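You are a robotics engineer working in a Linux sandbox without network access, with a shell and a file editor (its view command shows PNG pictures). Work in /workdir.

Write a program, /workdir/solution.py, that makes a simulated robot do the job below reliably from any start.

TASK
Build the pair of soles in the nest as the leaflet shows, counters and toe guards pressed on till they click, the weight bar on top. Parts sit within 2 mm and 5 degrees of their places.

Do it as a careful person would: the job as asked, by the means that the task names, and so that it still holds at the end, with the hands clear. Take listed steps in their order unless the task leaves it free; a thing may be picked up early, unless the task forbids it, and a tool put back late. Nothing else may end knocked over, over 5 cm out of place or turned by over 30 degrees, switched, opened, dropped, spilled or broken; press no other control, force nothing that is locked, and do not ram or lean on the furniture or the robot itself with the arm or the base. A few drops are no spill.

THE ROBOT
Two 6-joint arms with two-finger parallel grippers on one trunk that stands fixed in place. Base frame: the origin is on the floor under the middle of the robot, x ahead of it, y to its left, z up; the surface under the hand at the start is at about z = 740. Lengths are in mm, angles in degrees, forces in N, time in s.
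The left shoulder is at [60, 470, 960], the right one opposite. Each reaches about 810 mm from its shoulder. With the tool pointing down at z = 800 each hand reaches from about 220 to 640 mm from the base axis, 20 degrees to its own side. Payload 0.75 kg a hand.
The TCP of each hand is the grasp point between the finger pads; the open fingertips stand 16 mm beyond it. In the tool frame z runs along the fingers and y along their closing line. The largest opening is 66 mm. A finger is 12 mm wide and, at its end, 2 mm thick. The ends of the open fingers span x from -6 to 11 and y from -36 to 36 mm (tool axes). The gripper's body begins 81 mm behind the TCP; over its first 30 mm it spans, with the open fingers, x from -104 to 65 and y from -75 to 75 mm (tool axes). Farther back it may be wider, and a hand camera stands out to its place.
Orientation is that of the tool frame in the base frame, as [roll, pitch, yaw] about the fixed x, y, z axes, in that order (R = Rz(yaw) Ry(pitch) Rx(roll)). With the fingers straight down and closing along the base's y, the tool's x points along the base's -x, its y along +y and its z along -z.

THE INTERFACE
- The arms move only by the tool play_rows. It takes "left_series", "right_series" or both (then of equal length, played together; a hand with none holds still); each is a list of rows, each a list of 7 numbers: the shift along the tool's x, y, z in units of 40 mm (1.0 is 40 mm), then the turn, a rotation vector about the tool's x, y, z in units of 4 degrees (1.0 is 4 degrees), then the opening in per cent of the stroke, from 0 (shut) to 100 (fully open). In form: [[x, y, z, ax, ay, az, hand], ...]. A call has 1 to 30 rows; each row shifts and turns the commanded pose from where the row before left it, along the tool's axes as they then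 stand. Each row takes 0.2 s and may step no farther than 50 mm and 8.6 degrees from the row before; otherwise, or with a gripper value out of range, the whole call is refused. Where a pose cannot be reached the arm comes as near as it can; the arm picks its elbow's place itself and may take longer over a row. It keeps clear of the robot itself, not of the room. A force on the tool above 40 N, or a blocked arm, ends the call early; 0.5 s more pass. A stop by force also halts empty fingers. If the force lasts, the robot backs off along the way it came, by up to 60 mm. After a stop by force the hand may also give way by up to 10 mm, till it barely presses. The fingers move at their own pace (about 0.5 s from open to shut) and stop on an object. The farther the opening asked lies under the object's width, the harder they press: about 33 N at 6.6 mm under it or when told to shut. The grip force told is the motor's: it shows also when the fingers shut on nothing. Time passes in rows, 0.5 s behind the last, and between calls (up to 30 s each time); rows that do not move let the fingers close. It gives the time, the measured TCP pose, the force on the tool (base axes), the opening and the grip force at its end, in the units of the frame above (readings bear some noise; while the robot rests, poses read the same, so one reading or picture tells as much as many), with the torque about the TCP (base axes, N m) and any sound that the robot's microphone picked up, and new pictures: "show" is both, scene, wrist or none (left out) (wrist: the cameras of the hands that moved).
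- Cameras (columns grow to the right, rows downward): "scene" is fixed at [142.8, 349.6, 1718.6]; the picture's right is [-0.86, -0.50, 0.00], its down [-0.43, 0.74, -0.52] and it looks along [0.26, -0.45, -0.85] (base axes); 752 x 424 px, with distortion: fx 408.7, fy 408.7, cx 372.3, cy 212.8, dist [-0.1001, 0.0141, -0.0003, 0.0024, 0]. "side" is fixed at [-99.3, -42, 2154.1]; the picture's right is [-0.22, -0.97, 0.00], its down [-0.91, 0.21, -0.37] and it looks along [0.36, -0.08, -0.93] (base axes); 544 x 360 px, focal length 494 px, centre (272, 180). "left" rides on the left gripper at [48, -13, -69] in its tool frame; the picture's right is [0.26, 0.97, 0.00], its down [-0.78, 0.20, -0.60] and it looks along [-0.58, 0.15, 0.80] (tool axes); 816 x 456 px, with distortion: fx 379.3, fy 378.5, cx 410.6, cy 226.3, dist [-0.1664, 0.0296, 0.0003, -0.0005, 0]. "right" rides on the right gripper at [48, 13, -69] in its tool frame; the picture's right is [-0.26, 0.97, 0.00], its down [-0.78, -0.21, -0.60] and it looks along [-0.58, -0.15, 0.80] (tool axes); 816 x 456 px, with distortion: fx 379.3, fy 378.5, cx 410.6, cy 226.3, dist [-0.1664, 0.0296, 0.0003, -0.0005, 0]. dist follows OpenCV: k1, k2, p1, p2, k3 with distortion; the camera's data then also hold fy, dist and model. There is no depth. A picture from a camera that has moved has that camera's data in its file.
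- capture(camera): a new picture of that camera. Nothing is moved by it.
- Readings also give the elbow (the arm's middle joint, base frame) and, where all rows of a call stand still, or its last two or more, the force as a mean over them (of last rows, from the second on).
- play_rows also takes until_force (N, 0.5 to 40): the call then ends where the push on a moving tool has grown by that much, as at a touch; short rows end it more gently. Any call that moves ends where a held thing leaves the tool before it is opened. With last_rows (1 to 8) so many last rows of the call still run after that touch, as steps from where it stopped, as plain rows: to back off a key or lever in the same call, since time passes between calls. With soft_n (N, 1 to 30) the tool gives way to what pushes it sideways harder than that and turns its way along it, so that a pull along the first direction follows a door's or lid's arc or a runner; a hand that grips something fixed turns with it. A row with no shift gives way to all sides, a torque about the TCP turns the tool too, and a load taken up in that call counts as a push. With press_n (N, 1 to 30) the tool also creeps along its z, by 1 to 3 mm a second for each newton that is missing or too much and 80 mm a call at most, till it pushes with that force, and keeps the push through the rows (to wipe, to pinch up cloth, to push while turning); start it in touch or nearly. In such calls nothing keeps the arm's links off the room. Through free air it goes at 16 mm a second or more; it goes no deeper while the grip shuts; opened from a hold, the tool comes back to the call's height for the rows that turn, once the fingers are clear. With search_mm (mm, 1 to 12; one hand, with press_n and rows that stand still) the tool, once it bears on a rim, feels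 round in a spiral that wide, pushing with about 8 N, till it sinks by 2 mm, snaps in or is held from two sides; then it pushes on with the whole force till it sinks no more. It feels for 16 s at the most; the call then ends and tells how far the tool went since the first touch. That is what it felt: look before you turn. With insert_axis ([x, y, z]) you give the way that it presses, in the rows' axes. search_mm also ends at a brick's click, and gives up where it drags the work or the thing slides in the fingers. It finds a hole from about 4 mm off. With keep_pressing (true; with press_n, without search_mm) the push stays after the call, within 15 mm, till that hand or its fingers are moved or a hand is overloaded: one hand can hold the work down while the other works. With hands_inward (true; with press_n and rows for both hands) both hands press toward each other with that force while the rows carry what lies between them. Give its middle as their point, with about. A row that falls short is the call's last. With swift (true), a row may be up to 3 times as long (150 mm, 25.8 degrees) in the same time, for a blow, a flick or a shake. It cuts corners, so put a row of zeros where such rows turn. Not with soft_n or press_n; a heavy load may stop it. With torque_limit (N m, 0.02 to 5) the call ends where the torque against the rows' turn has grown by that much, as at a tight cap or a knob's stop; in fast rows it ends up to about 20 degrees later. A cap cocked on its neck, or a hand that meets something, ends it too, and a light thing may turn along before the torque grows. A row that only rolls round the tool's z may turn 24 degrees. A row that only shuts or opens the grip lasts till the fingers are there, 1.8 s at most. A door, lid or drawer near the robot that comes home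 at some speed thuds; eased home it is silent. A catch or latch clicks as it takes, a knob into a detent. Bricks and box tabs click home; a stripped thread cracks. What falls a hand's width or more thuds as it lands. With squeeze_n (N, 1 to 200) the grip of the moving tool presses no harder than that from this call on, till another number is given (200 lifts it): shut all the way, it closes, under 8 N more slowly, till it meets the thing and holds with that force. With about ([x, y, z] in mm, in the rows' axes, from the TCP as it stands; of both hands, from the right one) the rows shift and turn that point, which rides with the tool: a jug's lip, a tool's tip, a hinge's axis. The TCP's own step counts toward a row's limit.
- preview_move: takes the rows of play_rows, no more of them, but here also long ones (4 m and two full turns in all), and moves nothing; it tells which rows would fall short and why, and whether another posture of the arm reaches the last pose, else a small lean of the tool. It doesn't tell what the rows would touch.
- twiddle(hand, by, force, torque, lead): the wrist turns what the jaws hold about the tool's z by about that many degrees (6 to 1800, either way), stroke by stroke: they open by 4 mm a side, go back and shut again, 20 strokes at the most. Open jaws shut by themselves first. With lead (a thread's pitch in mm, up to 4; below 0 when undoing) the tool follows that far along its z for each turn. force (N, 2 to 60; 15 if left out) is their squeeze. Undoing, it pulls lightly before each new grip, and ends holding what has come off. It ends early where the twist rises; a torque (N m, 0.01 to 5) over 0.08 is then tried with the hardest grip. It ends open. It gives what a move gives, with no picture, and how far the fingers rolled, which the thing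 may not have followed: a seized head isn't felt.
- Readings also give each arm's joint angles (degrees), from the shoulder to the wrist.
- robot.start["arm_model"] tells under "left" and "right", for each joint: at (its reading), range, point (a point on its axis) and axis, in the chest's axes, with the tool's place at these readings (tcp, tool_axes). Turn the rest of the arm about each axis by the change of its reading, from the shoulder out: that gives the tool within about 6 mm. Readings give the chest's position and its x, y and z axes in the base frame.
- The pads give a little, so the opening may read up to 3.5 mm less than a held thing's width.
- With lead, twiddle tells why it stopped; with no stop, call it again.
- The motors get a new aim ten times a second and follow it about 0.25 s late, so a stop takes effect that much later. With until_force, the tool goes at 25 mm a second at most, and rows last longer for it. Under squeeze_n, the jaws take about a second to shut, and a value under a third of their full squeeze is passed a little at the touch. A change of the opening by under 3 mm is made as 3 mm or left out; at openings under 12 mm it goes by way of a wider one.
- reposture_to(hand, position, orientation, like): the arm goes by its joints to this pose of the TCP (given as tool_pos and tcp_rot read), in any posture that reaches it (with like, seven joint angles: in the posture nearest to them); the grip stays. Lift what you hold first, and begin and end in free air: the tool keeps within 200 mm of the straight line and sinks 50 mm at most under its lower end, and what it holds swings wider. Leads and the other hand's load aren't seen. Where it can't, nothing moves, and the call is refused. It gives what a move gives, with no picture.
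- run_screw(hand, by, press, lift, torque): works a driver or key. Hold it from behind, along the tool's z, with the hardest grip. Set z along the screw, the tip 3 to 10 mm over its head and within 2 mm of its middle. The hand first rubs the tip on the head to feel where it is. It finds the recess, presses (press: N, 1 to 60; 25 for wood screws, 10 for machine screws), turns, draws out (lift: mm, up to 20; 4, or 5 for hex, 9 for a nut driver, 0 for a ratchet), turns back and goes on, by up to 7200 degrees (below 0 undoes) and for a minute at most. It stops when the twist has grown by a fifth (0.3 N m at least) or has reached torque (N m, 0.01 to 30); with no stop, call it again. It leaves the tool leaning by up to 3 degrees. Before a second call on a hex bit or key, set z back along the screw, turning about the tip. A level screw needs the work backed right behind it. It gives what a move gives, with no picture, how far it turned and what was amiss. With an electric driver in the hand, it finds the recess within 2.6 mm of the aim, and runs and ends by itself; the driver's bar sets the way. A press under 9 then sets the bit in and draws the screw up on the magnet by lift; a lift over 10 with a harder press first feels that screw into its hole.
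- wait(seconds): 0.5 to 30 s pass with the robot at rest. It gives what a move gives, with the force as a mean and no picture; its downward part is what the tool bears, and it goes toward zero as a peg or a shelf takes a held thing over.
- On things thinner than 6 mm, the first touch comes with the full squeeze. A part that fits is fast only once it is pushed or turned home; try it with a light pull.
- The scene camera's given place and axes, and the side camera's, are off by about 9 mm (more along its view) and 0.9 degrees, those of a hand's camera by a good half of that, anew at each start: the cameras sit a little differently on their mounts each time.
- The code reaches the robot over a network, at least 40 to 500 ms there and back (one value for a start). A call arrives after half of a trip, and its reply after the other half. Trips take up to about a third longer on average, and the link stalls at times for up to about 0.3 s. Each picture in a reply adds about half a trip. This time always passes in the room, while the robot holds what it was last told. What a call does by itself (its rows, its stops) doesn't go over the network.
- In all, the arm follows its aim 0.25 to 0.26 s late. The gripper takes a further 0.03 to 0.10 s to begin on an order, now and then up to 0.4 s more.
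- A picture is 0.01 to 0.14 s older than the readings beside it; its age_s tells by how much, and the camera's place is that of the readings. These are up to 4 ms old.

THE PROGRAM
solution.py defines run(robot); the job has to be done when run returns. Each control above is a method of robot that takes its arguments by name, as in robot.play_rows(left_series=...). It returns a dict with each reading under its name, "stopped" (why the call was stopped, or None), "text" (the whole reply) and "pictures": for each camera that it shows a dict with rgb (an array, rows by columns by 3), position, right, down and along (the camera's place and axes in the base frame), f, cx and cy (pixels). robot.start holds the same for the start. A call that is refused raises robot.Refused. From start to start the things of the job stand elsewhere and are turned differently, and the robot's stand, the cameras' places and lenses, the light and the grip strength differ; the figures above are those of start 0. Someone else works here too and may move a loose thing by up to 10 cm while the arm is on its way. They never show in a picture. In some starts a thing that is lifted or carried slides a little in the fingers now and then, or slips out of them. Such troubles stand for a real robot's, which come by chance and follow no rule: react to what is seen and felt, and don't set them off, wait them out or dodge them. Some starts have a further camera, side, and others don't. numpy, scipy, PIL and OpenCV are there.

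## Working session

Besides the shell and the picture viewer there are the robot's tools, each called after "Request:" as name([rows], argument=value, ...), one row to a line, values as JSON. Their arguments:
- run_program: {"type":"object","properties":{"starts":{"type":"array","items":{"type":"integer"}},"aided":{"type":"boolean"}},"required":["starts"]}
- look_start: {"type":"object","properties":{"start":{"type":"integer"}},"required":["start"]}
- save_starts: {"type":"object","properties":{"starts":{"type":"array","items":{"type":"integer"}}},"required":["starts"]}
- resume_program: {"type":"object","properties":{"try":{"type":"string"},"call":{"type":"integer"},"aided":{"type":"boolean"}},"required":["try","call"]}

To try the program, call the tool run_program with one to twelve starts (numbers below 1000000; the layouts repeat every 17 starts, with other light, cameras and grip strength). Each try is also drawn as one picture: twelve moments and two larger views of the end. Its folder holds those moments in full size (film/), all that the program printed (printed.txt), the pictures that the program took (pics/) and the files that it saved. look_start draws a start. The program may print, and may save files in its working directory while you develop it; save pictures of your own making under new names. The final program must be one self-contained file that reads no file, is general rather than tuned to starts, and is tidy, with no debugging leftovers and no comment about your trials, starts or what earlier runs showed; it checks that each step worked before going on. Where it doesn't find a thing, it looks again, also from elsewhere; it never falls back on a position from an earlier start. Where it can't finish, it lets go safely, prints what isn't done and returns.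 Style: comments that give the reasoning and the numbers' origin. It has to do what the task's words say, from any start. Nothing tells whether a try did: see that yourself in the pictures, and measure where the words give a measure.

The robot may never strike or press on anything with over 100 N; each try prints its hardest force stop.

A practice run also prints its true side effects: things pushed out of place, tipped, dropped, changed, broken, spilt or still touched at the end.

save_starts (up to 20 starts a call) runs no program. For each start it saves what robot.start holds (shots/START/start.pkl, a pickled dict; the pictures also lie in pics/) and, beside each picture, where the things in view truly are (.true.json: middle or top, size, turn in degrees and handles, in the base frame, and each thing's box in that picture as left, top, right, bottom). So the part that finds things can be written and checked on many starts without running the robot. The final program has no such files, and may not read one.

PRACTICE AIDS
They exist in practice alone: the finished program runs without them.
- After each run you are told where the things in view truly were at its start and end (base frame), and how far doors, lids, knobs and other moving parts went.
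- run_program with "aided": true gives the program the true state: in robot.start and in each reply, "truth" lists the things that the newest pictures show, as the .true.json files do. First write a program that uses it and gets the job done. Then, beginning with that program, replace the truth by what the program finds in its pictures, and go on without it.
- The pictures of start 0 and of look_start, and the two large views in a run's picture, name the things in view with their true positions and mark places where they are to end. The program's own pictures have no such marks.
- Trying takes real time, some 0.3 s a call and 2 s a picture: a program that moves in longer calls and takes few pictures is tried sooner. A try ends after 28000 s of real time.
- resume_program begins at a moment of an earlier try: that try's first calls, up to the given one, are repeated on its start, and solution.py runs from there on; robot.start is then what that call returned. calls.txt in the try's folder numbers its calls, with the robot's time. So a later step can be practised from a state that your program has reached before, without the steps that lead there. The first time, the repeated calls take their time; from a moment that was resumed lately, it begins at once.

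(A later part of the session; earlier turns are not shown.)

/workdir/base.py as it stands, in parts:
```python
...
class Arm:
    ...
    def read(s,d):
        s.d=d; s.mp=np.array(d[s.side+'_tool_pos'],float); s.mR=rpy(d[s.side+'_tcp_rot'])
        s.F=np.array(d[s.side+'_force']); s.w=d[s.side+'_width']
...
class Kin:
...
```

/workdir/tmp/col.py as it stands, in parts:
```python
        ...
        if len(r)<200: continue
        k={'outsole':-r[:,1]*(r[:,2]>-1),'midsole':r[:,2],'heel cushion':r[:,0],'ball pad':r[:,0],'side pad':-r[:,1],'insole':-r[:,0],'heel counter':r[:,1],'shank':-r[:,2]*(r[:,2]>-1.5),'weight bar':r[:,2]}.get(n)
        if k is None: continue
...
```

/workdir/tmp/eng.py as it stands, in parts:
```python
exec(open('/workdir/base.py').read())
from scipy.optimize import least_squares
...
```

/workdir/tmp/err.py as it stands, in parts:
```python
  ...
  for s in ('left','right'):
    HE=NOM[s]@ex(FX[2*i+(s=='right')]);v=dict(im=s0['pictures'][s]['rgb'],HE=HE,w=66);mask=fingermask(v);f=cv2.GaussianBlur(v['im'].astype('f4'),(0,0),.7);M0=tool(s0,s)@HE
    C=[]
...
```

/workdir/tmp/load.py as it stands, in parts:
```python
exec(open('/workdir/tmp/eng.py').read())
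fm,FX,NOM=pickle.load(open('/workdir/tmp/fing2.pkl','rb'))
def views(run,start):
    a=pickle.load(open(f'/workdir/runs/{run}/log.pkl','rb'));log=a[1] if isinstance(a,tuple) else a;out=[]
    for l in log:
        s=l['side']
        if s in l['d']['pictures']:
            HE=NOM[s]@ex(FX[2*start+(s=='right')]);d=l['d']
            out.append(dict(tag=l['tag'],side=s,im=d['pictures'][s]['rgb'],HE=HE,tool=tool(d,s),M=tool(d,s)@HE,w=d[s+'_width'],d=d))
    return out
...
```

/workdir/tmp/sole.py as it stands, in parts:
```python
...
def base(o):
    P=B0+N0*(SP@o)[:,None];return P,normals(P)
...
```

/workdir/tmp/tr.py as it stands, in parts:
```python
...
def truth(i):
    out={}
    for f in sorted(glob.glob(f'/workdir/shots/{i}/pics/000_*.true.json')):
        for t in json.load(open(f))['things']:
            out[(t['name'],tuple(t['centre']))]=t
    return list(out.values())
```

View /workdir/tmp/a.png

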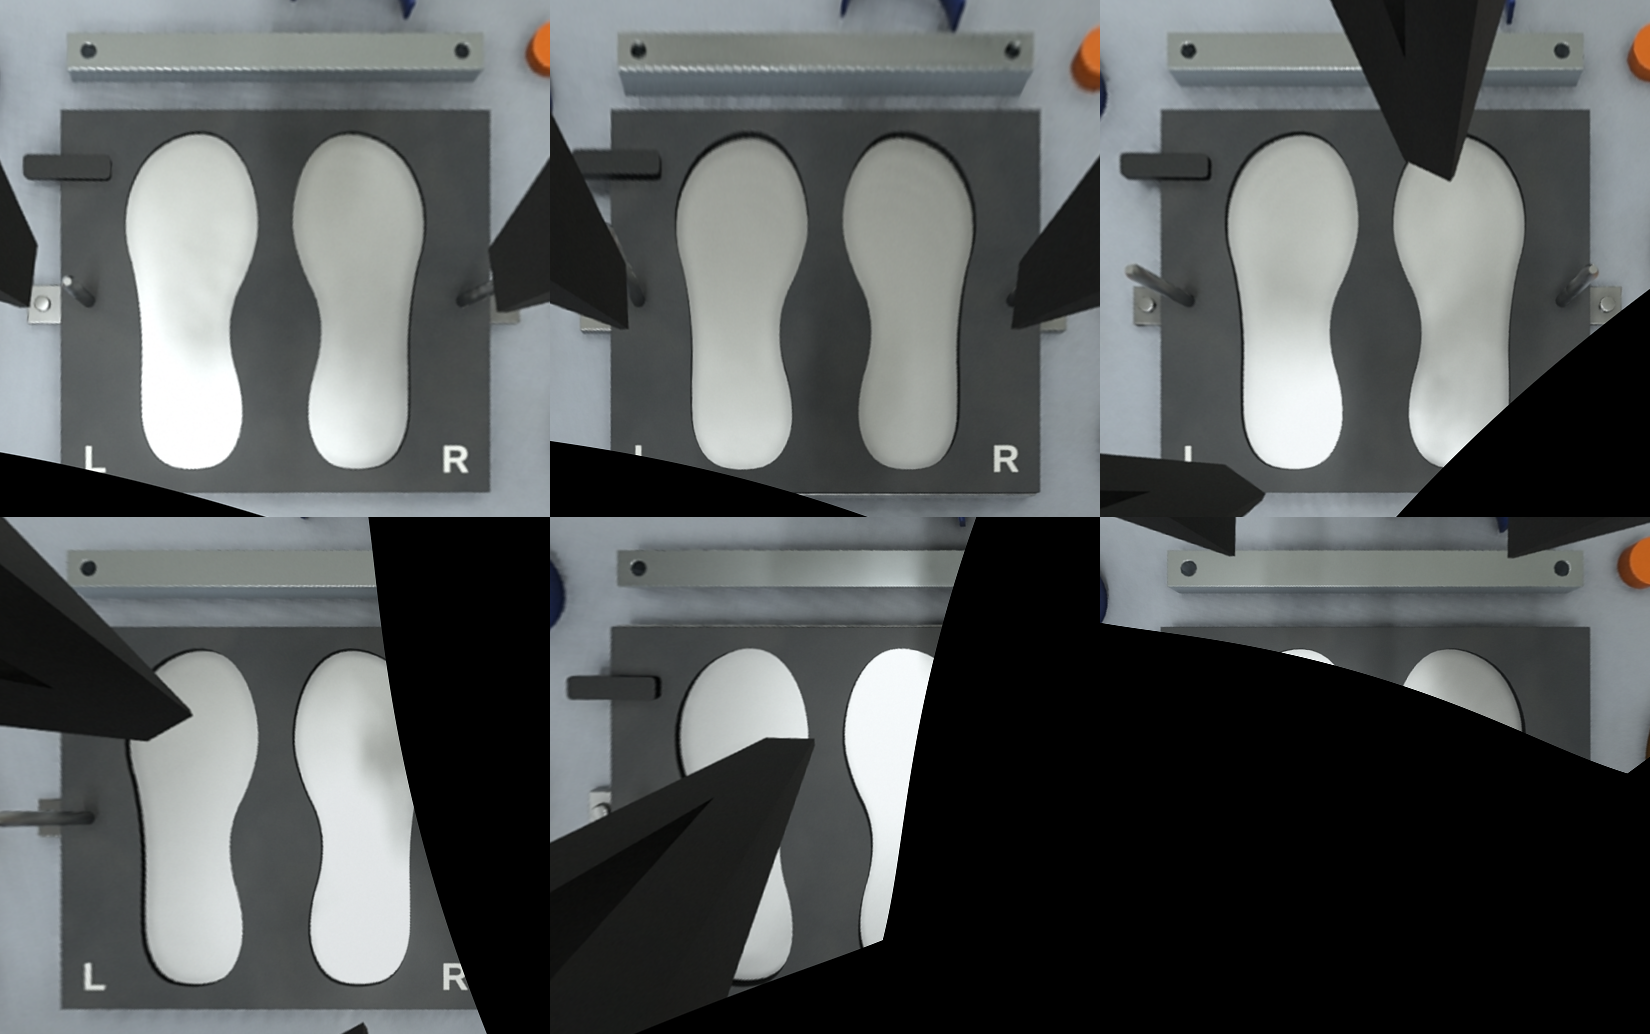

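```bash
cd /workdir; cat > src/a_geom.py <<'E'
import itertools

import cv2
import numpy as np
from scipy.interpolate import CubicSpline

# ---------------------------------------------------------------- geometry
# Poses are 4x4 matrices in mm. A twist is (shift, rotation vector in radians).

DEG = np.pi / 180
TABLE = 740.0
SIDES = {'left': 1, 'right': -1}  # sign of y on that side


def frame(turn=np.eye(3), at=(0, 0, 0)):
    pose = np.eye(4)
    pose[:3, :3], pose[:3, 3] = turn, at
    return pose


def rotation(vector):
    return cv2.Rodrigues(np.array(vector, float))[0]


def shift(x=0.0, y=0.0, z=0.0):
    return frame(at=(x, y, z))


def flat(x, y, z, yaw=0.0):
    return frame(rotation([0, 0, yaw]), (x, y, z))


def from_twist(twist):
    return frame(rotation(twist[3:]), twist[:3])


def to_twist(pose):
    turn = pose[:3, :3]
    sine = (turn - turn.T)[[2, 0, 1], [1, 2, 0]] / 2
    if np.trace(turn) > 2.9999:  # Rodrigues rounds tiny angles to zero
        return np.r_[pose[:3, 3], sine]
    return np.r_[pose[:3, 3], cv2.Rodrigues(turn.copy())[0].ravel()]


def inverse(pose):
    return frame(pose[:3, :3].T, -pose[:3, :3].T @ pose[:3, 3])


def apply(pose, points):
    return np.asarray(points, float) @ pose[:3, :3].T + pose[:3, 3]


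def adjoint(pose):
    """Carries a twist from the pose's own axes into its parent's."""
    turn = pose[:3, :3]
    return np.block([[turn, np.cross(pose[:3, 3], turn.T).T], [np.zeros((3, 3)), turn]])


def yaw_of(pose):
    return np.arctan2(pose[1, 0], pose[0, 0])


def tilt_of(pose):
    return np.arccos(min(1.0, abs(pose[2, 2])))


def wrap(angle, period=2 * np.pi):
    return (angle + period / 2) % period - period / 2


def norm(vectors):
    return np.linalg.norm(vectors, axis=-1)


def lift(points, z):
    return np.c_[points, np.broadcast_to(z, len(points))]


def spread(shift_mm, turn_deg):
    """Standard deviations of a twist."""
    return np.r_[np.broadcast_to(shift_mm, 3), np.broadcast_to(turn_deg, 3) * DEG]

E
cat > src/b_shapes.py <<'E'

# ---------------------------------------------------------------- shapes
# All sizes are measured on the parts from hand-camera pictures. A part's frame has its origin
# in the underside, x toward the toe. Soles are given for the right foot; the left is mirrored.

LAST = np.array([  # outline of the midsole, anticlockwise from the heel
    (-95.6, 1.1), (-93.0, -12.5), (-82.2, -21.2), (-68.5, -24.1), (-54.4, -24.4),
    (-40.3, -24.3), (-26.3, -24.2), (-12.2, -24.9), (1.8, -26.4), (15.7, -28.7), (29.4, -32.0),
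    (43.3, -34.2), (57.3, -33.4), (70.8, -29.3), (82.7, -22.0), (91.4, -11.0), (95.5, 2.4),
    (92.5, 15.9), (82.3, 25.4), (69.4, 31.0), (55.6, 33.7), (41.6, 33.8), (27.9, 30.8),
    (14.7, 25.7), (1.8, 20.2), (-12.0, 17.6), (-26.1, 17.7), (-39.9, 20.3), (-53.6, 23.7),
    (-67.6, 25.0), (-81.4, 22.8), (-92.6, 14.6)])
LAST_SPLINE = CubicSpline(np.arange(33), np.vstack([LAST, LAST[:1]]), bc_type='periodic')
POCKET_Y, PIN_Y, PIN_HEIGHT = 50.4, 112.0, 50.0
PLATE_TOP, POCKET_FLOOR, OUTSOLE_FLOOR = 11.8, 8.2, 4.0
RECESS = {'heel cushion': (-68.3, 0.7), 'shank': (-13.4, -3.5),
          'ball pad': (50.5, 16.3), 'side pad': (41.4, -15.6)}


def last(offset, foot='right', at=np.arange(128) / 4):
    """The midsole's outline grown by offset, at the given places along the spline."""
    along = LAST_SPLINE(at, 1)
    outward = along[:, ::-1] * [1, -1] / norm(along)[:, None]
    return (LAST_SPLINE(at) + outward * np.reshape(offset, (-1, 1))) * [1, -SIDES[foot]]


def oval(a, b, count=40):
    angle = np.linspace(0, 2 * np.pi, count, endpoint=False)
    return np.c_[a * np.cos(angle), b * np.sin(angle)]


def box(a, b, corner, step):
    """A rectangle of half sizes a, b with round corners and a point about every step mm."""
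    centres = np.array([(1, 1), (-1, 1), (-1, -1), (1, -1), (1, 1)]) * [a - corner, b - corner]
    points = []
    for k in range(4):
        angle = (k + np.arange(4) / 3) * np.pi / 2
        arc = corner * np.c_[np.cos(angle), np.sin(angle)]
        count = int(norm(centres[k + 1] - centres[k]) / step) + 2
        points += [centres[k] + arc, np.linspace(*centres[k:k + 2], count)[1:-1] + arc[-1]]
    return np.vstack(points)


class Shape:
    """What is needed to draw a thing, to find its edges and to keep the hand off it.

    slices: level cuts (height, contours, whether it is the top face).
    ribs: rows of cross-sections; the outermost point of each lies on the silhouette.
    rims: the edges of the top face.
    """

    def __init__(self, look, slices, ribs, rims=()):
        self.look, self.slices = look, slices
        self.cloud = np.vstack([lift(c, z) for z, contours, _ in slices for c in contours])
        self.height = self.cloud[:, 2].max()
        self.radius = norm(self.cloud[:, :2]).max()
        self.by_rims = len(rims) > 0
        rows = [rim[:, None] for rim in rims] or ribs
        most = max(row.shape[1] for row in rows)
        rows = [row[:, np.arange(most) % row.shape[1]] for row in rows]
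        self.edge = np.concatenate(rows)
        along = np.concatenate([np.gradient(row, axis=0, edge_order=2) for row in rows])
        self.along = along / norm(along)[..., None]


def slab(look, outline, height, holes=(), floor=0.0, by_rims=False):
    """An upright prism with recesses that reach down to floor."""
    levels = np.linspace(0, height, int(height / 1.6) + 2)
    slices = [(z, [outline, *(holes if z > floor else ())], z == height) for z in levels]
    ribs = [np.stack([lift(outline, 0), lift(outline, height)], 1)]
    return Shape(look, slices, ribs, [lift(c, height) for c in (outline, *holes) if by_rims])


def midsole(foot):
    cuts = {'heel cushion': oval(15.6, 15.6), 'shank': box(26.7, 7.75, 3.5, 3),
            'ball pad': oval(18.6, 11.15), 'side pad': oval(11.15, 11.15)}
    holes = [(cuts[kind] + RECESS[kind]) * [1, -SIDES[foot]] for kind in cuts]
    return slab('white', last(0, foot), 14, holes, 6, by_rims=True)


SHAPES = {
    'nest': slab('plate', box(115, 129, 0.5, 8), PLATE_TOP,
                 [last(5.7, foot) + [0, POCKET_Y * y] for foot, y in SIDES.items()],
                 POCKET_FLOOR, by_rims=True),
    'pin': slab('steel', oval(3.5, 3.5, 10), PIN_HEIGHT),
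    'weight bar': slab('steel', box(11, 125, 0.5, 5), 12,
                       [oval(4.7, 4.7, 20) + [0, y] for y in (PIN_Y, -PIN_Y)], -1, by_rims=True),
    'shank': slab('black', box(26, 7, 3, 2), 4),
    'heel cushion': slab('orange', oval(15, 15), 8),
    'ball pad': slab('red', oval(18, 10.5), 8),
    'side pad': slab('yellow', oval(10.5, 10.5), 8),
}
for _foot in SIDES:
    SHAPES[_foot + ' outsole'] = slab('tan', last(4.6, _foot), 10, [last(0.7, _foot)],
                                      OUTSOLE_FLOOR)
    SHAPES[_foot + ' midsole'] = midsole(_foot)
    SHAPES[_foot + ' insole'] = slab('teal', last(-0.75, _foot), 4)

E
cat > src/c_picture.py <<'E'

# ---------------------------------------------------------------- pictures

# Lens and nominal mount of the hand cameras, from the robot's data sheet.
LENS = np.array([[379.3, 0, 410.6], [0, 378.5, 226.3], [0, 0, 1]])
DISTORTION = np.array([-0.1664, 0.0296, 0.0003, -0.0005])
COLUMNS, ROWS = 816, 456

# Colours as (log red/green, log blue/green), with the grey table at zero.
CHROMA = {'tan': (0.41, -0.65), 'teal': (-0.5, -0.04), 'blue': (-0.21, 0.55),
          'orange': (0.70, -0.98), 'red': (1.14, -0.07), 'yellow': (0.21, -1.33)}
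FINGER = 255  # the fingers' label in a drawing


def nominal_mount(side):
    y = SIDES[side]
    axes = np.array([[0.256 * y, -0.7758, -0.5766], [0.9667, 0.2053 * y, 0.1528 * y],
                     [0, -0.5966, 0.8025]])
    return frame(rotation(cv2.Rodrigues(axes)[0]), (47.8, -12.7 * y, -69.0))


def project(points):
    """Camera coordinates to pixels. Points far outside the view are held at its border."""
    depth = np.maximum(points[..., 2], 5)
    x, y = np.clip(points[..., 0] / depth, -2, 2), np.clip(points[..., 1] / depth, -1.3, 1.3)
    k1, k2, p1, p2 = DISTORTION
    r2 = x * x + y * y
    gain = 1 + k1 * r2 + k2 * r2 * r2
    u = x * gain + 2 * p1 * x * y + p2 * (r2 + 2 * x * x)
    v = y * gain + 2 * p2 * x * y + p1 * (r2 + 2 * y * y)
    return np.stack([u, v], -1) * np.diag(LENS)[:2] + LENS[:2, 2]


def onto_level(camera, pixels, z):
    """Where the rays of these pixels meet the level z."""
    plain = cv2.undistortPointsIter(np.array(pixels, float).reshape(-1, 1, 2), LENS, DISTORTION,
                                    None, None, (3, 30, 1e-7)).reshape(-1, 2)
    rays = lift(plain, 1) @ camera[:3, :3].T
    return camera[:3, 3] + rays * ((z - camera[2, 3]) / np.minimum(rays[:, 2:], -0.02))


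def in_view(pixels, margin=4):
    return ((pixels > margin) & (pixels < [COLUMNS - margin, ROWS - margin])).all(-1)


def at_pixels(image, pixels):
    index = np.clip(np.rint(pixels).astype(int), 0, [COLUMNS - 1, ROWS - 1])
    return image[index[..., 1], index[..., 0]]


def chroma_of(rgb):
    log = np.log(rgb + 6)  # the offset quiets the noise of dark pixels
    return log[..., ::2] - log[..., 1:2]


def colour_of(look):
    red, blue = np.exp(CHROMA.get(look, (0, 0)))
    return np.array([red, 1, blue]) / norm([red, 1, blue])


def finger_corners(opening, back):
    """Corners (finger, corner, back, xyz) of the tapered fingers, back mm behind their tips."""
    back = np.asarray(back, float)
    inner, outer = opening / 2 - 0.1 + 0.1 * back, opening / 2 + 2.15 + 0.43 * back
    far, near = -1.2 - 0.362 * back, 8.6 + 0.203 * back
    return np.array([[np.c_[x, s * y, 16 - back] for x, y in
                      ((far, inner), (near, inner), (near, outer), (far, outer))] for s in (-1, 1)])


def profiles(image, pixels, normals, reach):
    """The image across each edge point, at half pixels."""
    steps = np.arange(-2 * reach, 2 * reach + 1) / 2
    grid = (pixels[:, None] + normals[:, None] * steps[:, None]).astype('f4')
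    return steps, cv2.remap(image, grid[..., 0], grid[..., 1], cv2.INTER_LINEAR,
                            borderMode=cv2.BORDER_REPLICATE)


def best_steps(steps, slope, gate):
    """The place and strength of the likeliest edge in each profile, near ones preferred."""
    row, top = np.arange(len(slope)), len(steps) - 2
    k = np.clip((np.sqrt(slope) * gate * np.exp(-0.4 * (steps / steps[-1]) ** 2)).argmax(1), 1, top)
    for _ in range(3):
        k = np.clip(k + (slope[row, k + 1] > slope[row, k]) - (slope[row, k - 1] > slope[row, k]),
                    1, top)
    a, b, c = slope[row, k - 1], slope[row, k], slope[row, k + 1]
    peak = np.clip((a - c) / np.minimum(a - 2 * b + c, -1e-9), -1, 1) / 4
    return steps[k] + peak, b * gate[row, k] * (b >= np.maximum(a, c))


class Edges:
    """Points of a shape paired with the picture's edges."""

    def __init__(self, points, pixels, normals, expected):
        self.points, self.pixels, self.normals, self.expected = points, pixels, normals, expected

    def misses(self, seen):
        """Pixels by which the model, at this pose in the camera's frame, lies off the edges."""
        return ((project(apply(seen, self.points)) - self.pixels) * self.normals).sum(1)

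    def share(self, seen, within=1.0):
        """The share of the edge points in view that were found where the model has them."""
        return (abs(self.misses(seen)) < within).sum() / max(self.expected, 1)

    def evidence(self, seen, scale):
        """Normal equations for a twist of the thing; misses beyond scale count less and less."""
        miss = self.misses(seen)
        slope = np.stack([(self.misses(seen @ shift(*step)) - miss) * 100
                          for step in np.eye(3) / 100], 1)
        # Blur and shadow make a thing look a little larger or smaller. That unknown rim of about
        # 0.3 px is solved for and dropped, lest it be taken for a change of distance.
        rows = np.c_[slope, np.cross(self.points, slope), np.ones(len(miss))]
        # Neighbouring points err alike, so many of them tell little more than a few dozen.
        weight = 1 / (1 + (miss / scale) ** 2) / (0.25 * scale ** 2 * (1 + len(miss) / 40))
        full, pull = rows.T @ (rows * weight[:, None]), rows.T @ (miss * weight)
        link = full[:6, 6] / (full[6, 6] + 1 / 0.3 ** 2)
        return full[:6, :6] - np.outer(link, full[6, :6]), pull[:6] - link * pull[6]


class Picture:
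    """A hand camera's picture with the arm's readings at that moment."""

    def __init__(self, rgb, arm):
        self.rgb, self.side, self.joints, self.opening = rgb, arm.side, arm.joints, arm.opening
        self.mount, self.balance = arm.mount, arm.balance
        self.fingers = np.zeros((ROWS, COLUMNS), 'u1')
        for corners in finger_corners(self.opening, np.arange(0, 66, 4)):
            pixels = project(apply(inverse(self.mount), corners)).astype('i4')
            for k in range(pixels.shape[1] - 1):
                cv2.fillConvexPoly(self.fingers, cv2.convexHull(pixels[:, k:k + 2].reshape(-1, 2)),
                                   FINGER)
        self.fingers = cv2.dilate(self.fingers, np.ones((5, 5)))
        self.image = cv2.GaussianBlur(rgb.astype('f4') * self.balance, (0, 0), 0.7)

    def draw(self, camera, things):
        """Labels of the things as the camera sees them: twice their number, plus 1 on top faces.

        The camera looks down, so painting the slices from low to high hides what is behind.
        """
        cuts = []
        for number, thing in enumerate(things, 1):
            seen = inverse(camera) @ thing.pose
            pixels = project(apply(seen, thing.shape.cloud))
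            if not in_view(pixels, -10).any() or seen[2, 3] < -thing.shape.radius:
                continue
            pixels, first = np.rint(pixels * 8).astype('i4'), 0
            for z, contours, top in thing.shape.slices:
                ends = first + np.cumsum([0] + [len(c) for c in contours])
                cuts.append((thing.pose[2, 3] + z, 2 * number + int(top),
                             [pixels[a:b] for a, b in zip(ends, ends[1:])]))
                first = ends[-1]
        labels = np.zeros((ROWS, COLUMNS), 'u1')
        for _, label, polygons in sorted(cuts, key=lambda cut: cut[0]):
            cv2.fillPoly(labels, polygons, label, shift=3)
        return labels | self.fingers

    def edges(self, camera, things, labels, thing, reach):
        """Looks for the thing's visible edges within reach pixels of where the map has them."""
        shape, seen, number = thing.shape, inverse(camera) @ thing.pose, things.index(thing) + 1
        points = apply(seen, shape.edge)
        pixels = project(points)
        along = project(points + shape.along @ seen[:3, :3].T / 100) - pixels
        normals = along[..., ::-1] * [1, -1] / (norm(along)[..., None] + 1e-12)
        sides = [at_pixels(labels, pixels + normals * step) for step in (-1.9, 1.9)]
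        own = [(s == 2 * number + 1) if shape.by_rims else (s // 2 == number) for s in sides]
        normals *= (own[0] * 1 - own[1])[..., None]
        beyond = np.einsum('nkc,nkjc->nkj', normals, pixels[:, None] - pixels[:, :, None]).max(2)
        inside, outside = (at_pixels(labels, pixels + normals * step) for step in (-3.5, 3.5))
        # Far or grazing views of an edge, and edges next to a finger, are left out.
        keep = ((own[0] != own[1]) & (beyond < 0.05) & in_view(pixels) & (norm(points) < 520)
                & (-points @ camera[2, :3] > 0.42 * norm(points))
                & (inside != FINGER) & (outside != FINGER))
        keep &= keep.cumsum(1) <= 1 + (shape.edge.shape[1] > 2)
        if not keep.any():
            return Edges(np.zeros((0, 3)), np.zeros((0, 2)), np.zeros((0, 2)), 0)
        pixels, normals = pixels[keep], normals[keep]
        looks = ['table'] + [other.shape.look for other in things]
        steps, rgb = profiles(self.image, pixels, normals, reach + 3)
        place, strength = best_steps(steps[6:-6], *self.contrast(
            rgb, shape.look, [looks[label // 2] for label in outside[keep]]))
        pixels = pixels + normals * place[:, None]
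        found = (strength > 4) & (at_pixels(self.fingers, pixels) == 0)
        return Edges(shape.edge[keep][found], pixels[found], normals[found], len(found))

    @staticmethod
    def contrast(rgb, look, backgrounds):
        """For profiles that run outward: how steep an edge of this look is, and how likely."""
        fall = rgb[:, 5:-7] - rgb[:, 7:-5]
        if look in CHROMA:
            # Measured square to the background's colour, shadows on the background vanish.
            back = np.array([colour_of(b if b != look else 'table') for b in backgrounds])
            own = colour_of(look) - back * (back @ colour_of(look))[:, None]
            slope = 2 * np.einsum('ntc,nc->nt', fall, own / norm(own)[:, None])
            off = norm(chroma_of(rgb) - CHROMA[look]) / norm(CHROMA[look])
            alike = np.clip(1.5 - 1.6 * off, 0, 1)
            return np.maximum(slope, 0), np.clip(2 * (alike[:, :-12] - alike[:, 12:]) - 0.4, 0, 1)
        fall = 1.7 * fall.mean(2)
        slope = {'white': fall, 'steel': abs(fall)}.get(look, -fall)
        grey = np.clip(2 - norm(chroma_of(rgb[:, :-12])) / 0.2, 0, 1)
        return np.maximum(slope, 0), grey

E
cat > tmp/dev.py <<'E'
import sys,pickle,time,json,glob,types
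for _f in sorted(glob.glob('/workdir/src/[a-'+globals().get('UPTO','z')+']_*.py')): exec(compile(open(_f).read(),_f,'exec'))
sys.path.insert(0,'/workdir/tmp');from tr import truth
from scipy.spatial.transform import Rotation as Rot
np.set_printoptions(precision=2,suppress=True,linewidth=200)
_,FX,_=pickle.load(open('/workdir/tmp/fing2.pkl','rb'))
def mont(ims,cols,fn='/workdir/tmp/a.png',sc=1):
    ims=[cv2.resize(np.clip(i,0,255).astype('u1'),None,fx=sc,fy=sc,interpolation=cv2.INTER_AREA if sc<1 else cv2.INTER_CUBIC) for i in ims]
    while len(ims)%cols: ims.append(ims[0]*0)
    cv2.imwrite(fn,np.vstack([np.hstack(ims[i:i+cols]) for i in range(0,len(ims),cols)])[...,::-1])
def overlay(pic,cam,things,reach=3,sc=1,text=''):
    im=cv2.resize((np.sqrt(np.clip(pic.image,0,255)/255)*255).astype('u1'),None,fx=sc,fy=sc,interpolation=cv2.INTER_CUBIC);lab=pic.draw(cam,things)
    big=cv2.resize(lab//2,None,fx=sc,fy=sc,interpolation=cv2.INTER_NEAREST)
    for t in things:
        e=pic.edges(cam,things,lab,t,reach);seen=inverse(cam)@t.pose
        for u,m in zip(project(apply(seen,e.points)),e.misses(seen)): cv2.circle(im,tuple(np.rint((u+.5)*sc-.5).astype(int)),1 if sc>1 else 1,(0,255,0) if abs(m)<1 else (255,0,0),-1)
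        if len(e.points)<.5*e.expected or not e.expected:
            cs,_=cv2.findContours((big==things.index(t)+1).astype('u1'),cv2.RETR_LIST,cv2.CHAIN_APPROX_NONE);cv2.drawContours(im,cs,-1,(255,0,255),1)
    cv2.putText(im,text,(5,20),0,.6,(255,255,0),2)
    return im
E
cat > tmp/cal.py <<'E'
UPTO='c';exec(open('/workdir/tmp/dev.py').read())
g={};exec(open('/workdir/base.py').read(),g);Kin=g['Kin'];np.set_printoptions(precision=2,suppress=True,linewidth=200)
NS=types.SimpleNamespace
class Th:
    def __init__(s,name,pose): s.name=name;s.shape=SHAPES[name];s.pose=pose;s.p0=pose.copy()
def balance(ims):
    p=np.vstack([i[::4,::4].reshape(-1,3) for i in ims]).astype('f4');p=p[(p.min(1)>70)&(p.max(1)<235)];c=np.log(p[:,::2]/p[:,1:2]);m=np.median(c,0)
    for r in (.2,.1,.05,.05): m=np.median(c[norm(c-m)<r],0)
    return np.exp([-m[0],0,-m[1]]).astype('f4')
def load(run,st,tags):
    start,log=pickle.load(open(f'runs/{run}/log.pkl','rb'));P=[];K={s:Kin(start,s) for s in SIDES}
    for s in SIDES:
        L=[l for l in log if l['side']==s and s in l['d']['pictures'] and l['tag'] in tags];b=balance([l['d']['pictures'][s]['rgb'] for l in L])
        for l in L:
            d=l['d'];p=Picture(d['pictures'][s]['rgb'],NS(side=s,joints=l['q'],opening=d[s+'_width'],mount=nominal_mount(s)@from_twist(FX[2*st+(s=='right')]),balance=b));p.tag=l['tag'];p.l=l;p.x=np.zeros(6);P.append(p)
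    return P,K
def fk(K,q): p,R,_=K.fk(q);return frame(R,p)
def cam(K,p,a): return fk(K[p.side],p.joints+a[:6])@from_twist(np.r_[0,0,0,a[6:9]])@from_twist(p.x)@p.mount
def solve(P,K,A,things,scale,its=3):
    n=18+6*len(things)+6*len(P)
    for it in range(its):
        H=np.zeros((n,n));b=np.zeros(n)
        def prior(o,x,sd): i=np.arange(o,o+len(x));H[i,i]+=1/sd**2;b[i]+=x/sd**2
        for k,s in enumerate(SIDES): prior(9*k,A[s],np.r_[np.ones(6)*2,np.ones(3)*2]*DEG)
        for k,t in enumerate(things): prior(18+6*k,to_twist(inverse(t.p0)@t.pose),t.sd)
        for k,p in enumerate(P):
            o=18+6*len(things)+6*k;prior(o,p.x,spread(3,1));C=cam(K,p,A[p.side]);ia=9*(p.side=='right')+np.arange(9)
            Jc=np.c_[np.array([to_twist(inverse(C)@cam(K,p,A[p.side]+d*1e-4))*1e4 for d in np.eye(9)]).T,adjoint(inverse(p.mount))];p.H=np.zeros((6,6))
            for t,e in p.E.items():
                seen=inverse(C)@t.pose;h,gg=e.evidence(seen,scale);J=np.c_[np.eye(6),-adjoint(inverse(seen))@Jc];i=np.r_[18+6*things.index(t)+np.arange(6),ia,o+np.arange(6)]
                H[np.ix_(i,i)]+=J.T@h@J;b[i]+=J.T@gg;p.H+=J[:,-6:].T@h@J[:,-6:]
        d=-np.linalg.solve(H,b)
        for k,s in enumerate(SIDES): A[s]=A[s]+d[9*k:9*k+9]
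        for k,t in enumerate(things): t.pose=t.pose@from_twist(d[18+6*k:24+6*k])
        for k,p in enumerate(P): o=18+6*len(things)+6*k;p.x=p.x+d[o:o+6]
def match(p,K,A,things,L):
    C=cam(K,p,A[p.side]);lab=p.draw(C,things);p.E={t:e for t in things for e in [p.edges(C,things,lab,t,L)] if len(e.points)>8}
def world(st,nest):
    things=[Th('nest',flat(*nest,740))];things[0].sd=spread([3,3,.3],[.02,.02,1])
    for t in truth(st):
        if t['name'] in SHAPES and t['name'] not in('shank','nest','weight bar') and t['tilt']==0:
            th=Th(t['name'],flat(*t['centre'][:2],t['foot_top_z'][0],(t['yaw']+90)*DEG));th.sd=spread([.3,.3,.1],[.02,.02,.3]);things.append(th)
    return things
if __name__=='__main__':
  for st,nest in {12:(370,45),6:(320,-5),7:(370,-55)}.items():
    t0=time.time();P,K=load(f'005_start{st}',st,('nest','blue'));things=world(st,nest);A={s:np.zeros(9) for s in SIDES};done=[]
    for s in SIDES:
        Q=[p for p in P if p.side==s]
        for k,p in enumerate(Q):
            done.append(p)
            for L in ((40,30,30,20,20,12,8,4) if k<2 else (20,12,6,3)): match(p,K,A,things,L);solve(done[-3:] if L>4 and 0 else done,K,A,things,max(L/4,.7),1)
    for L in (4,3):
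        for p in P: match(p,K,A,things,L)
        solve(P,K,A,things,.7)
    print(st,time.time()-t0,{s:A[s]/DEG for s in A},things[0].pose[:3,3],yaw_of(things[0].pose)/DEG)
    for p in P:
        C=cam(K,p,A[p.side]);p.true=C;r=np.concatenate([e.misses(inverse(C)@t.pose) for t,e in p.E.items()]+[[9]])
        if p.tag=='nest': print(p.side[0],len(r),'%.2f'%np.median(abs(r)),p.x/spread(1,1),np.sqrt(np.diag(np.linalg.inv(p.H+np.diag(1/spread(3,1)**2))))/spread(1,1),(p.joints/DEG).round())
    pickle.dump([dict(side=p.side,tag=p.tag,q=p.joints,true=p.true,mount=p.mount,H=p.H,l={k:v for k,v in p.l.items() if k!='d'}) for p in P],open(f'tmp/cal{st}.pkl','wb'))
    if st==12: mont([overlay(p,p.true,things) for p in P[0:40:7]],2)
E
python tmp/cal.py
```

```text
12 11.789909601211548 {'left': array([ 2.11,  0.28, -0.1 , -5.08, -0.72,  2.5 ,  0.04, -0.15, -2.51]), 'right': array([-1.16,  0.26, -0.51,  2.21,  1.59,  0.59, -0.08, -0.08,  0.59])} [370.25  45.22 738.13] -0.029998431620903855
l 725 0.28 [ 0.36 -1.48  0.68  0.12 -0.16  0.07] [0.38 0.15 0.11 0.02 0.08 0.02] [ 50.  40.  45.  12. 106.  52.]
l 493 0.51 [ 0.81 -1.16  1.    0.1  -0.16 -0.13] [0.17 0.29 0.23 0.08 0.05 0.03] [ 54.  37.  68.  -0.  75. 114.]
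l 440 0.70 [-0.44 -1.92  0.79 -0.16 -0.18 -0.03] [0.16 0.08 0.08 0.02 0.05 0.02] [ 60.  27.  93. -10.  56.  66.]
l 315 1.18 [-2.64 -0.42  0.98 -0.22  0.26 -0.02] [0.23 0.41 0.23 0.13 0.09 0.06] [ 55.  22. 103.   2.  40.  -7.]
l 447 0.61 [-2.31  0.25 -1.31  0.05  0.48 -0.14] [0.15 0.22 0.27 0.04 0.05 0.04] [ 46.  24.  89.   0.  66. -74.]
l 615 0.46 [-0.75  2.04 -0.11  0.47  0.28 -0.04] [0.18 0.09 0.09 0.02 0.05 0.02] [  51.   26.   86.  -10.   63. -115.]
l 436 1.23 [-2.14 -0.7  -0.56 -0.23  0.21 -0.04] [0.13 0.27 0.23 0.1  0.07 0.03] [ 30.   9. 118.   0.  53. -71.]
l 659 0.30 [ 0.4  -1.84  0.08  0.12 -0.18  0.  ] [0.14 0.11 0.08 0.03 0.03 0.02] [ 35.  12. 103.   6.  74.  33.]
l 422 0.15 [ 1.58  0.42 -0.35  0.2  -0.18 -0.04] [0.13 0.19 0.21 0.07 0.06 0.03] [ 25.   7. 117.   0.  55.  95.]
l 405 0.40 [ 2.34 -1.23 -0.31  0.22 -0.38 -0.19] [0.14 0.18 0.15 0.05 0.03 0.02] [  5.  -1. 119.   1.  72.   5.]
l 598 0.31 [-1.67 -2.62 -0.76 -0.36  0.15 -0.11] [0.07 0.14 0.14 0.04 0.04 0.02] [ -15.    5.  128.   13.   51. -114.]
r 425 0.62 [-0.38 -1.79  0.11  0.1   0.11 -0.13] [0.23 0.09 0.13 0.03 0.06 0.04] [ 66.  43.  65. -11.  68.  69.]
r 367 1.08 [ 1.65 -0.42 -0.15  0.06  0.24  0.05] [0.15 0.15 0.15 0.04 0.06 0.03] [61. 34. 82.  0. 49.  1.]
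r 445 0.69 [ 0.13  1.49 -0.82 -0.09  0.37  0.02] [0.2  0.36 0.29 0.08 0.06 0.06] [ 53.  38.  66.  -0.  76. -67.]
r 545 0.44 [-0.78  1.25  0.05 -0.05  0.08 -0.09] [0.25 0.1  0.1  0.02 0.09 0.02] [  57.   41.   60.  -10.   75. -111.]
r 480 1.06 [ 1.19 -0.16 -0.27 -0.13  0.    0.03] [0.11 0.13 0.17 0.04 0.05 0.02] [ 41.  17. 106.   0.  57. -59.]
r 594 0.28 [-0.7  -1.19 -0.08  0.14  0.13  0.02] [0.18 0.11 0.1  0.03 0.04 0.02] [45. 22. 87.  7. 78. 43.]
r 444 0.18 [-1.86  0.58  0.36  0.19  0.09  0.04] [0.15 0.24 0.23 0.09 0.07 0.04] [ 37.  15. 106.   1.  59. 107.]
r 426 0.18 [-1.58 -0.8   1.31 -0.22 -0.07  0.07] [0.26 0.19 0.2  0.06 0.08 0.03] [ 20.   3. 115.   4.  72.  19.]
r 466 0.26 [-1.21 -1.48  0.71 -0.27 -0.11  0.11] [0.1  0.22 0.2  0.07 0.05 0.04] [  2.   3. 130.  14.  48. -98.]
6 9.84168791770935 {'left': array([ 0.69, -0.13,  0.42, -1.61, -0.94, -0.97,  0.09, -0.22,  0.97]), 'right': array([ 1.19, -0.81,  1.55, -0.87, -3.59,  2.68,  0.05, -0.06,  2.7 ])} [320.36  -4.98 738.27] 0.029131141033721275
l 890 0.24 [-0.68 -0.15  0.1  -0.05  0.13  0.13] [0.28 0.13 0.08 0.02 0.06 0.01] [ 58.  43.  38.  13. 107.  61.]
l 476 0.65 [-0.33 -0.72  0.58 -0.06 -0.04 -0.02] [0.12 0.19 0.21 0.05 0.04 0.03] [ 62.  41.  61.  -0.  79. 121.]
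l 455 0.71 [-0.64  0.05  0.57 -0.2   0.06  0.02] [0.23 0.08 0.08 0.02 0.07 0.03] [ 68.  31.  85. -11.  61.  74.]
l 302 1.31 [-1.04 -0.24  0.4  -0.33  0.36 -0.1 ] [0.25 0.47 0.28 0.15 0.11 0.07] [63. 24. 99. -1. 41.  4.]
l 526 0.69 [-0.78  0.46 -0.1   0.08  0.31  0.04] [0.18 0.3  0.21 0.08 0.06 0.04] [ 55.  25.  87.   0.  68. -65.]
l 628 0.44 [-0.17  0.79 -0.21  0.28  0.21  0.07] [0.13 0.08 0.06 0.01 0.05 0.01] [  59.   28.   83.  -10.   66. -107.]
l 402 1.24 [-0.51 -0.74 -0.56 -0.12  0.18  0.01] [0.15 0.36 0.55 0.11 0.11 0.07] [ 41.   8. 120.   0.  51. -59.]
l 636 0.30 [-0.16  0.34 -0.65  0.15  0.12  0.01] [0.13 0.1  0.09 0.03 0.03 0.02] [ 46.  10. 104.   7.  73.  43.]
l 433 0.15 [-0.02  0.87 -0.63  0.1   0.13  0.02] [0.13 0.12 0.14 0.03 0.06 0.03] [ 37.   5. 120.   0.  55. 106.]
l 463 0.38 [ 0.87  0.36 -0.26  0.36  0.07 -0.06] [0.12 0.18 0.14 0.05 0.03 0.03] [ 16.  -8. 127.   3.  71.  15.]
l 444 0.31 [-1.38 -0.91 -0.44 -0.14  0.16 -0.07] [0.09 0.23 0.19 0.08 0.05 0.04] [  -7.   -4.  140.   14.   47. -107.]
r 685 0.29 [ 1.11  1.47  2.29 -0.61 -0.05 -0.18] [0.24 0.12 0.08 0.02 0.05 0.01] [ 57.  40.  44.  12. 105.  60.]
r 691 0.39 [ 1.9   0.22  1.71 -0.38  0.22 -0.01] [0.12 0.21 0.21 0.04 0.04 0.03] [ 61.  39.  63.  -0.  77. 121.]
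r 336 0.87 [ 1.65  4.22  1.21 -0.11 -0.03  0.14] [0.21 0.1  0.1  0.02 0.06 0.04] [ 68.  30.  89. -11.  59.  74.]
r 284 1.43 [-3.81  3.18  1.81  0.33 -0.18 -0.08] [0.3  0.4  0.25 0.12 0.11 0.07] [ 63.  23. 101.  -1.  41.   4.]
r 428 0.88 [-3.81 -0.04  0.22  0.24  0.16  0.11] [0.2  0.37 0.26 0.08 0.06 0.05] [ 54.  24.  89.   0.  66. -66.]
r 352 0.73 [-2.6  -2.14  0.47 -0.15  0.59  0.16] [0.4  0.12 0.15 0.03 0.12 0.04] [  59.   26.   85.  -11.   65. -107.]
r 411 1.35 [-3.44  1.32 -1.42  0.32 -0.01  0.28] [0.12 0.25 0.27 0.07 0.07 0.04] [ 40.   6. 123.   1.  51. -60.]
r 528 0.26 [ 1.5   3.36 -0.74 -0.63 -0.18  0.05] [0.24 0.13 0.12 0.03 0.06 0.03] [ 45.  10. 105.   7.  73.  42.]
r 492 0.18 [ 2.22 -0.26 -1.66 -0.58  0.19  0.15] [0.12 0.17 0.17 0.06 0.06 0.03] [ 36.   4. 122.   0.  54. 105.]
r 332 0.28 [ 2.9   0.17 -2.51 -0.56 -0.47  0.2 ] [0.25 0.21 0.24 0.07 0.08 0.03] [ 14.  -8. 127.   3.  71.  13.]
r 510 0.26 [ 2.92  2.38 -3.21  0.7   0.16  0.08] [0.09 0.26 0.16 0.06 0.04 0.04] [ -10.   -4.  140.   14.   48. -110.]
7 10.656062841415405 {'left': array([-1.07, -0.56,  0.88,  2.92, -0.74,  1.78,  0.06, -0.18, -1.78]), 'right': array([-1.41, -0.47,  0.62,  4.01, -0.7 , -3.48, -0.18,  0.22, -3.47])} [370.35 -55.15 738.25] -0.013659494773304451
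l 486 0.73 [ 1.49  0.63  1.57  0.03 -0.03  0.01] [0.13 0.08 0.08 0.02 0.04 0.02] [ 65.  44.  63. -10.  70.  68.]
l 355 1.06 [ 0.86 -1.42  0.82 -0.24  0.04 -0.03] [0.15 0.16 0.15 0.04 0.06 0.03] [61. 37. 78. -0. 51.  1.]
l 468 0.78 [-1.4  -1.76  0.79 -0.26  0.31 -0.06] [0.19 0.33 0.31 0.07 0.06 0.06] [ 54.  39.  62.   0.  78. -66.]
l 548 0.53 [-2.82 -0.36  0.2   0.09  0.35  0.02] [0.29 0.1  0.12 0.02 0.09 0.02] [  57.   43.   56.  -10.   77. -111.]
l 450 1.06 [-0.09  0.06  0.18 -0.15 -0.17  0.03] [0.1  0.25 0.22 0.1  0.06 0.03] [ 42.  19. 105.   0.  57. -58.]
l 644 0.42 [ 0.04  0.97 -0.28  0.39  0.1   0.08] [0.24 0.11 0.1  0.03 0.06 0.02] [46. 23. 85.  7. 79. 44.]
l 464 0.17 [-0.75  0.77 -0.41  0.34  0.28  0.02] [0.13 0.24 0.17 0.09 0.06 0.03] [ 38.  16. 104.   0.  59. 108.]
l 424 0.29 [-1.25  0.55 -1.05  0.21 -0.11  0.  ] [0.22 0.13 0.15 0.04 0.07 0.02] [ 22.   3. 114.   4.  73.  20.]
l 434 0.45 [ 0.36  1.85 -0.78 -0.23 -0.   -0.04] [0.1  0.24 0.13 0.07 0.04 0.04] [  4.   4. 129.  14.  47. -96.]
r 562 0.57 [-14.06   0.25   5.64   0.62   1.55   1.33] [0.38 0.18 0.16 0.02 0.08 0.02] [ 49.  37.  50.  11. 103.  51.]
r 673 0.34 [ 0.32 -2.13 -1.5  -0.11  0.12 -0.17] [0.09 0.17 0.14 0.04 0.03 0.02] [ 53.  36.  69.  -0.  74. 113.]
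r 466 0.49 [ 1.34  0.21 -1.96 -0.37 -0.14 -0.17] [0.26 0.09 0.09 0.02 0.06 0.04] [ 59.  25.  96. -11.  54.  65.]
r 330 1.20 [-0.26  2.07 -2.13 -0.08 -0.39 -0.18] [0.22 0.38 0.25 0.11 0.08 0.05] [ 54.  21. 105.   3.  40.  -8.]
r 382 0.73 [-8.68  4.   -5.68  0.38  2.39  0.07] [0.17 0.23 0.26 0.05 0.04 0.04] [ 45.  23.  91.   1.  65. -75.]
r 605 0.36 [-2.4   0.81 -1.58  0.55 -0.06 -0.16] [0.2  0.09 0.07 0.01 0.07 0.02] [  50.   25.   88.  -10.   63. -115.]
r 442 1.15 [ 0.44  0.26 -0.75  0.35 -0.66 -0.26] [0.12 0.25 0.19 0.08 0.04 0.03] [ 28.   9. 119.   1.  52. -73.]
r 539 0.26 [ 0.06 -1.13 -1.27 -0.32 -0.27 -0.3 ] [0.19 0.11 0.1  0.03 0.04 0.03] [ 35.  10. 104.   5.  74.  33.]
r 431 0.18 [-1.49  0.13 -0.52 -0.12  0.16 -0.2 ] [0.13 0.14 0.19 0.04 0.06 0.03] [ 24.   7. 118.   0.  55.  93.]
r 610 0.24 [-1.44 -2.39 -0.33 -0.23 -0.42 -0.2 ] [0.16 0.17 0.17 0.04 0.04 0.03] [  3.  -1. 119.   1.  72.   3.]
r 474 0.26 [ 2.36 -0.5  -0.06  0.31 -0.53 -0.13] [0.09 0.18 0.17 0.05 0.04 0.03] [ -17.    6.  127.   13.   52. -115.]
```

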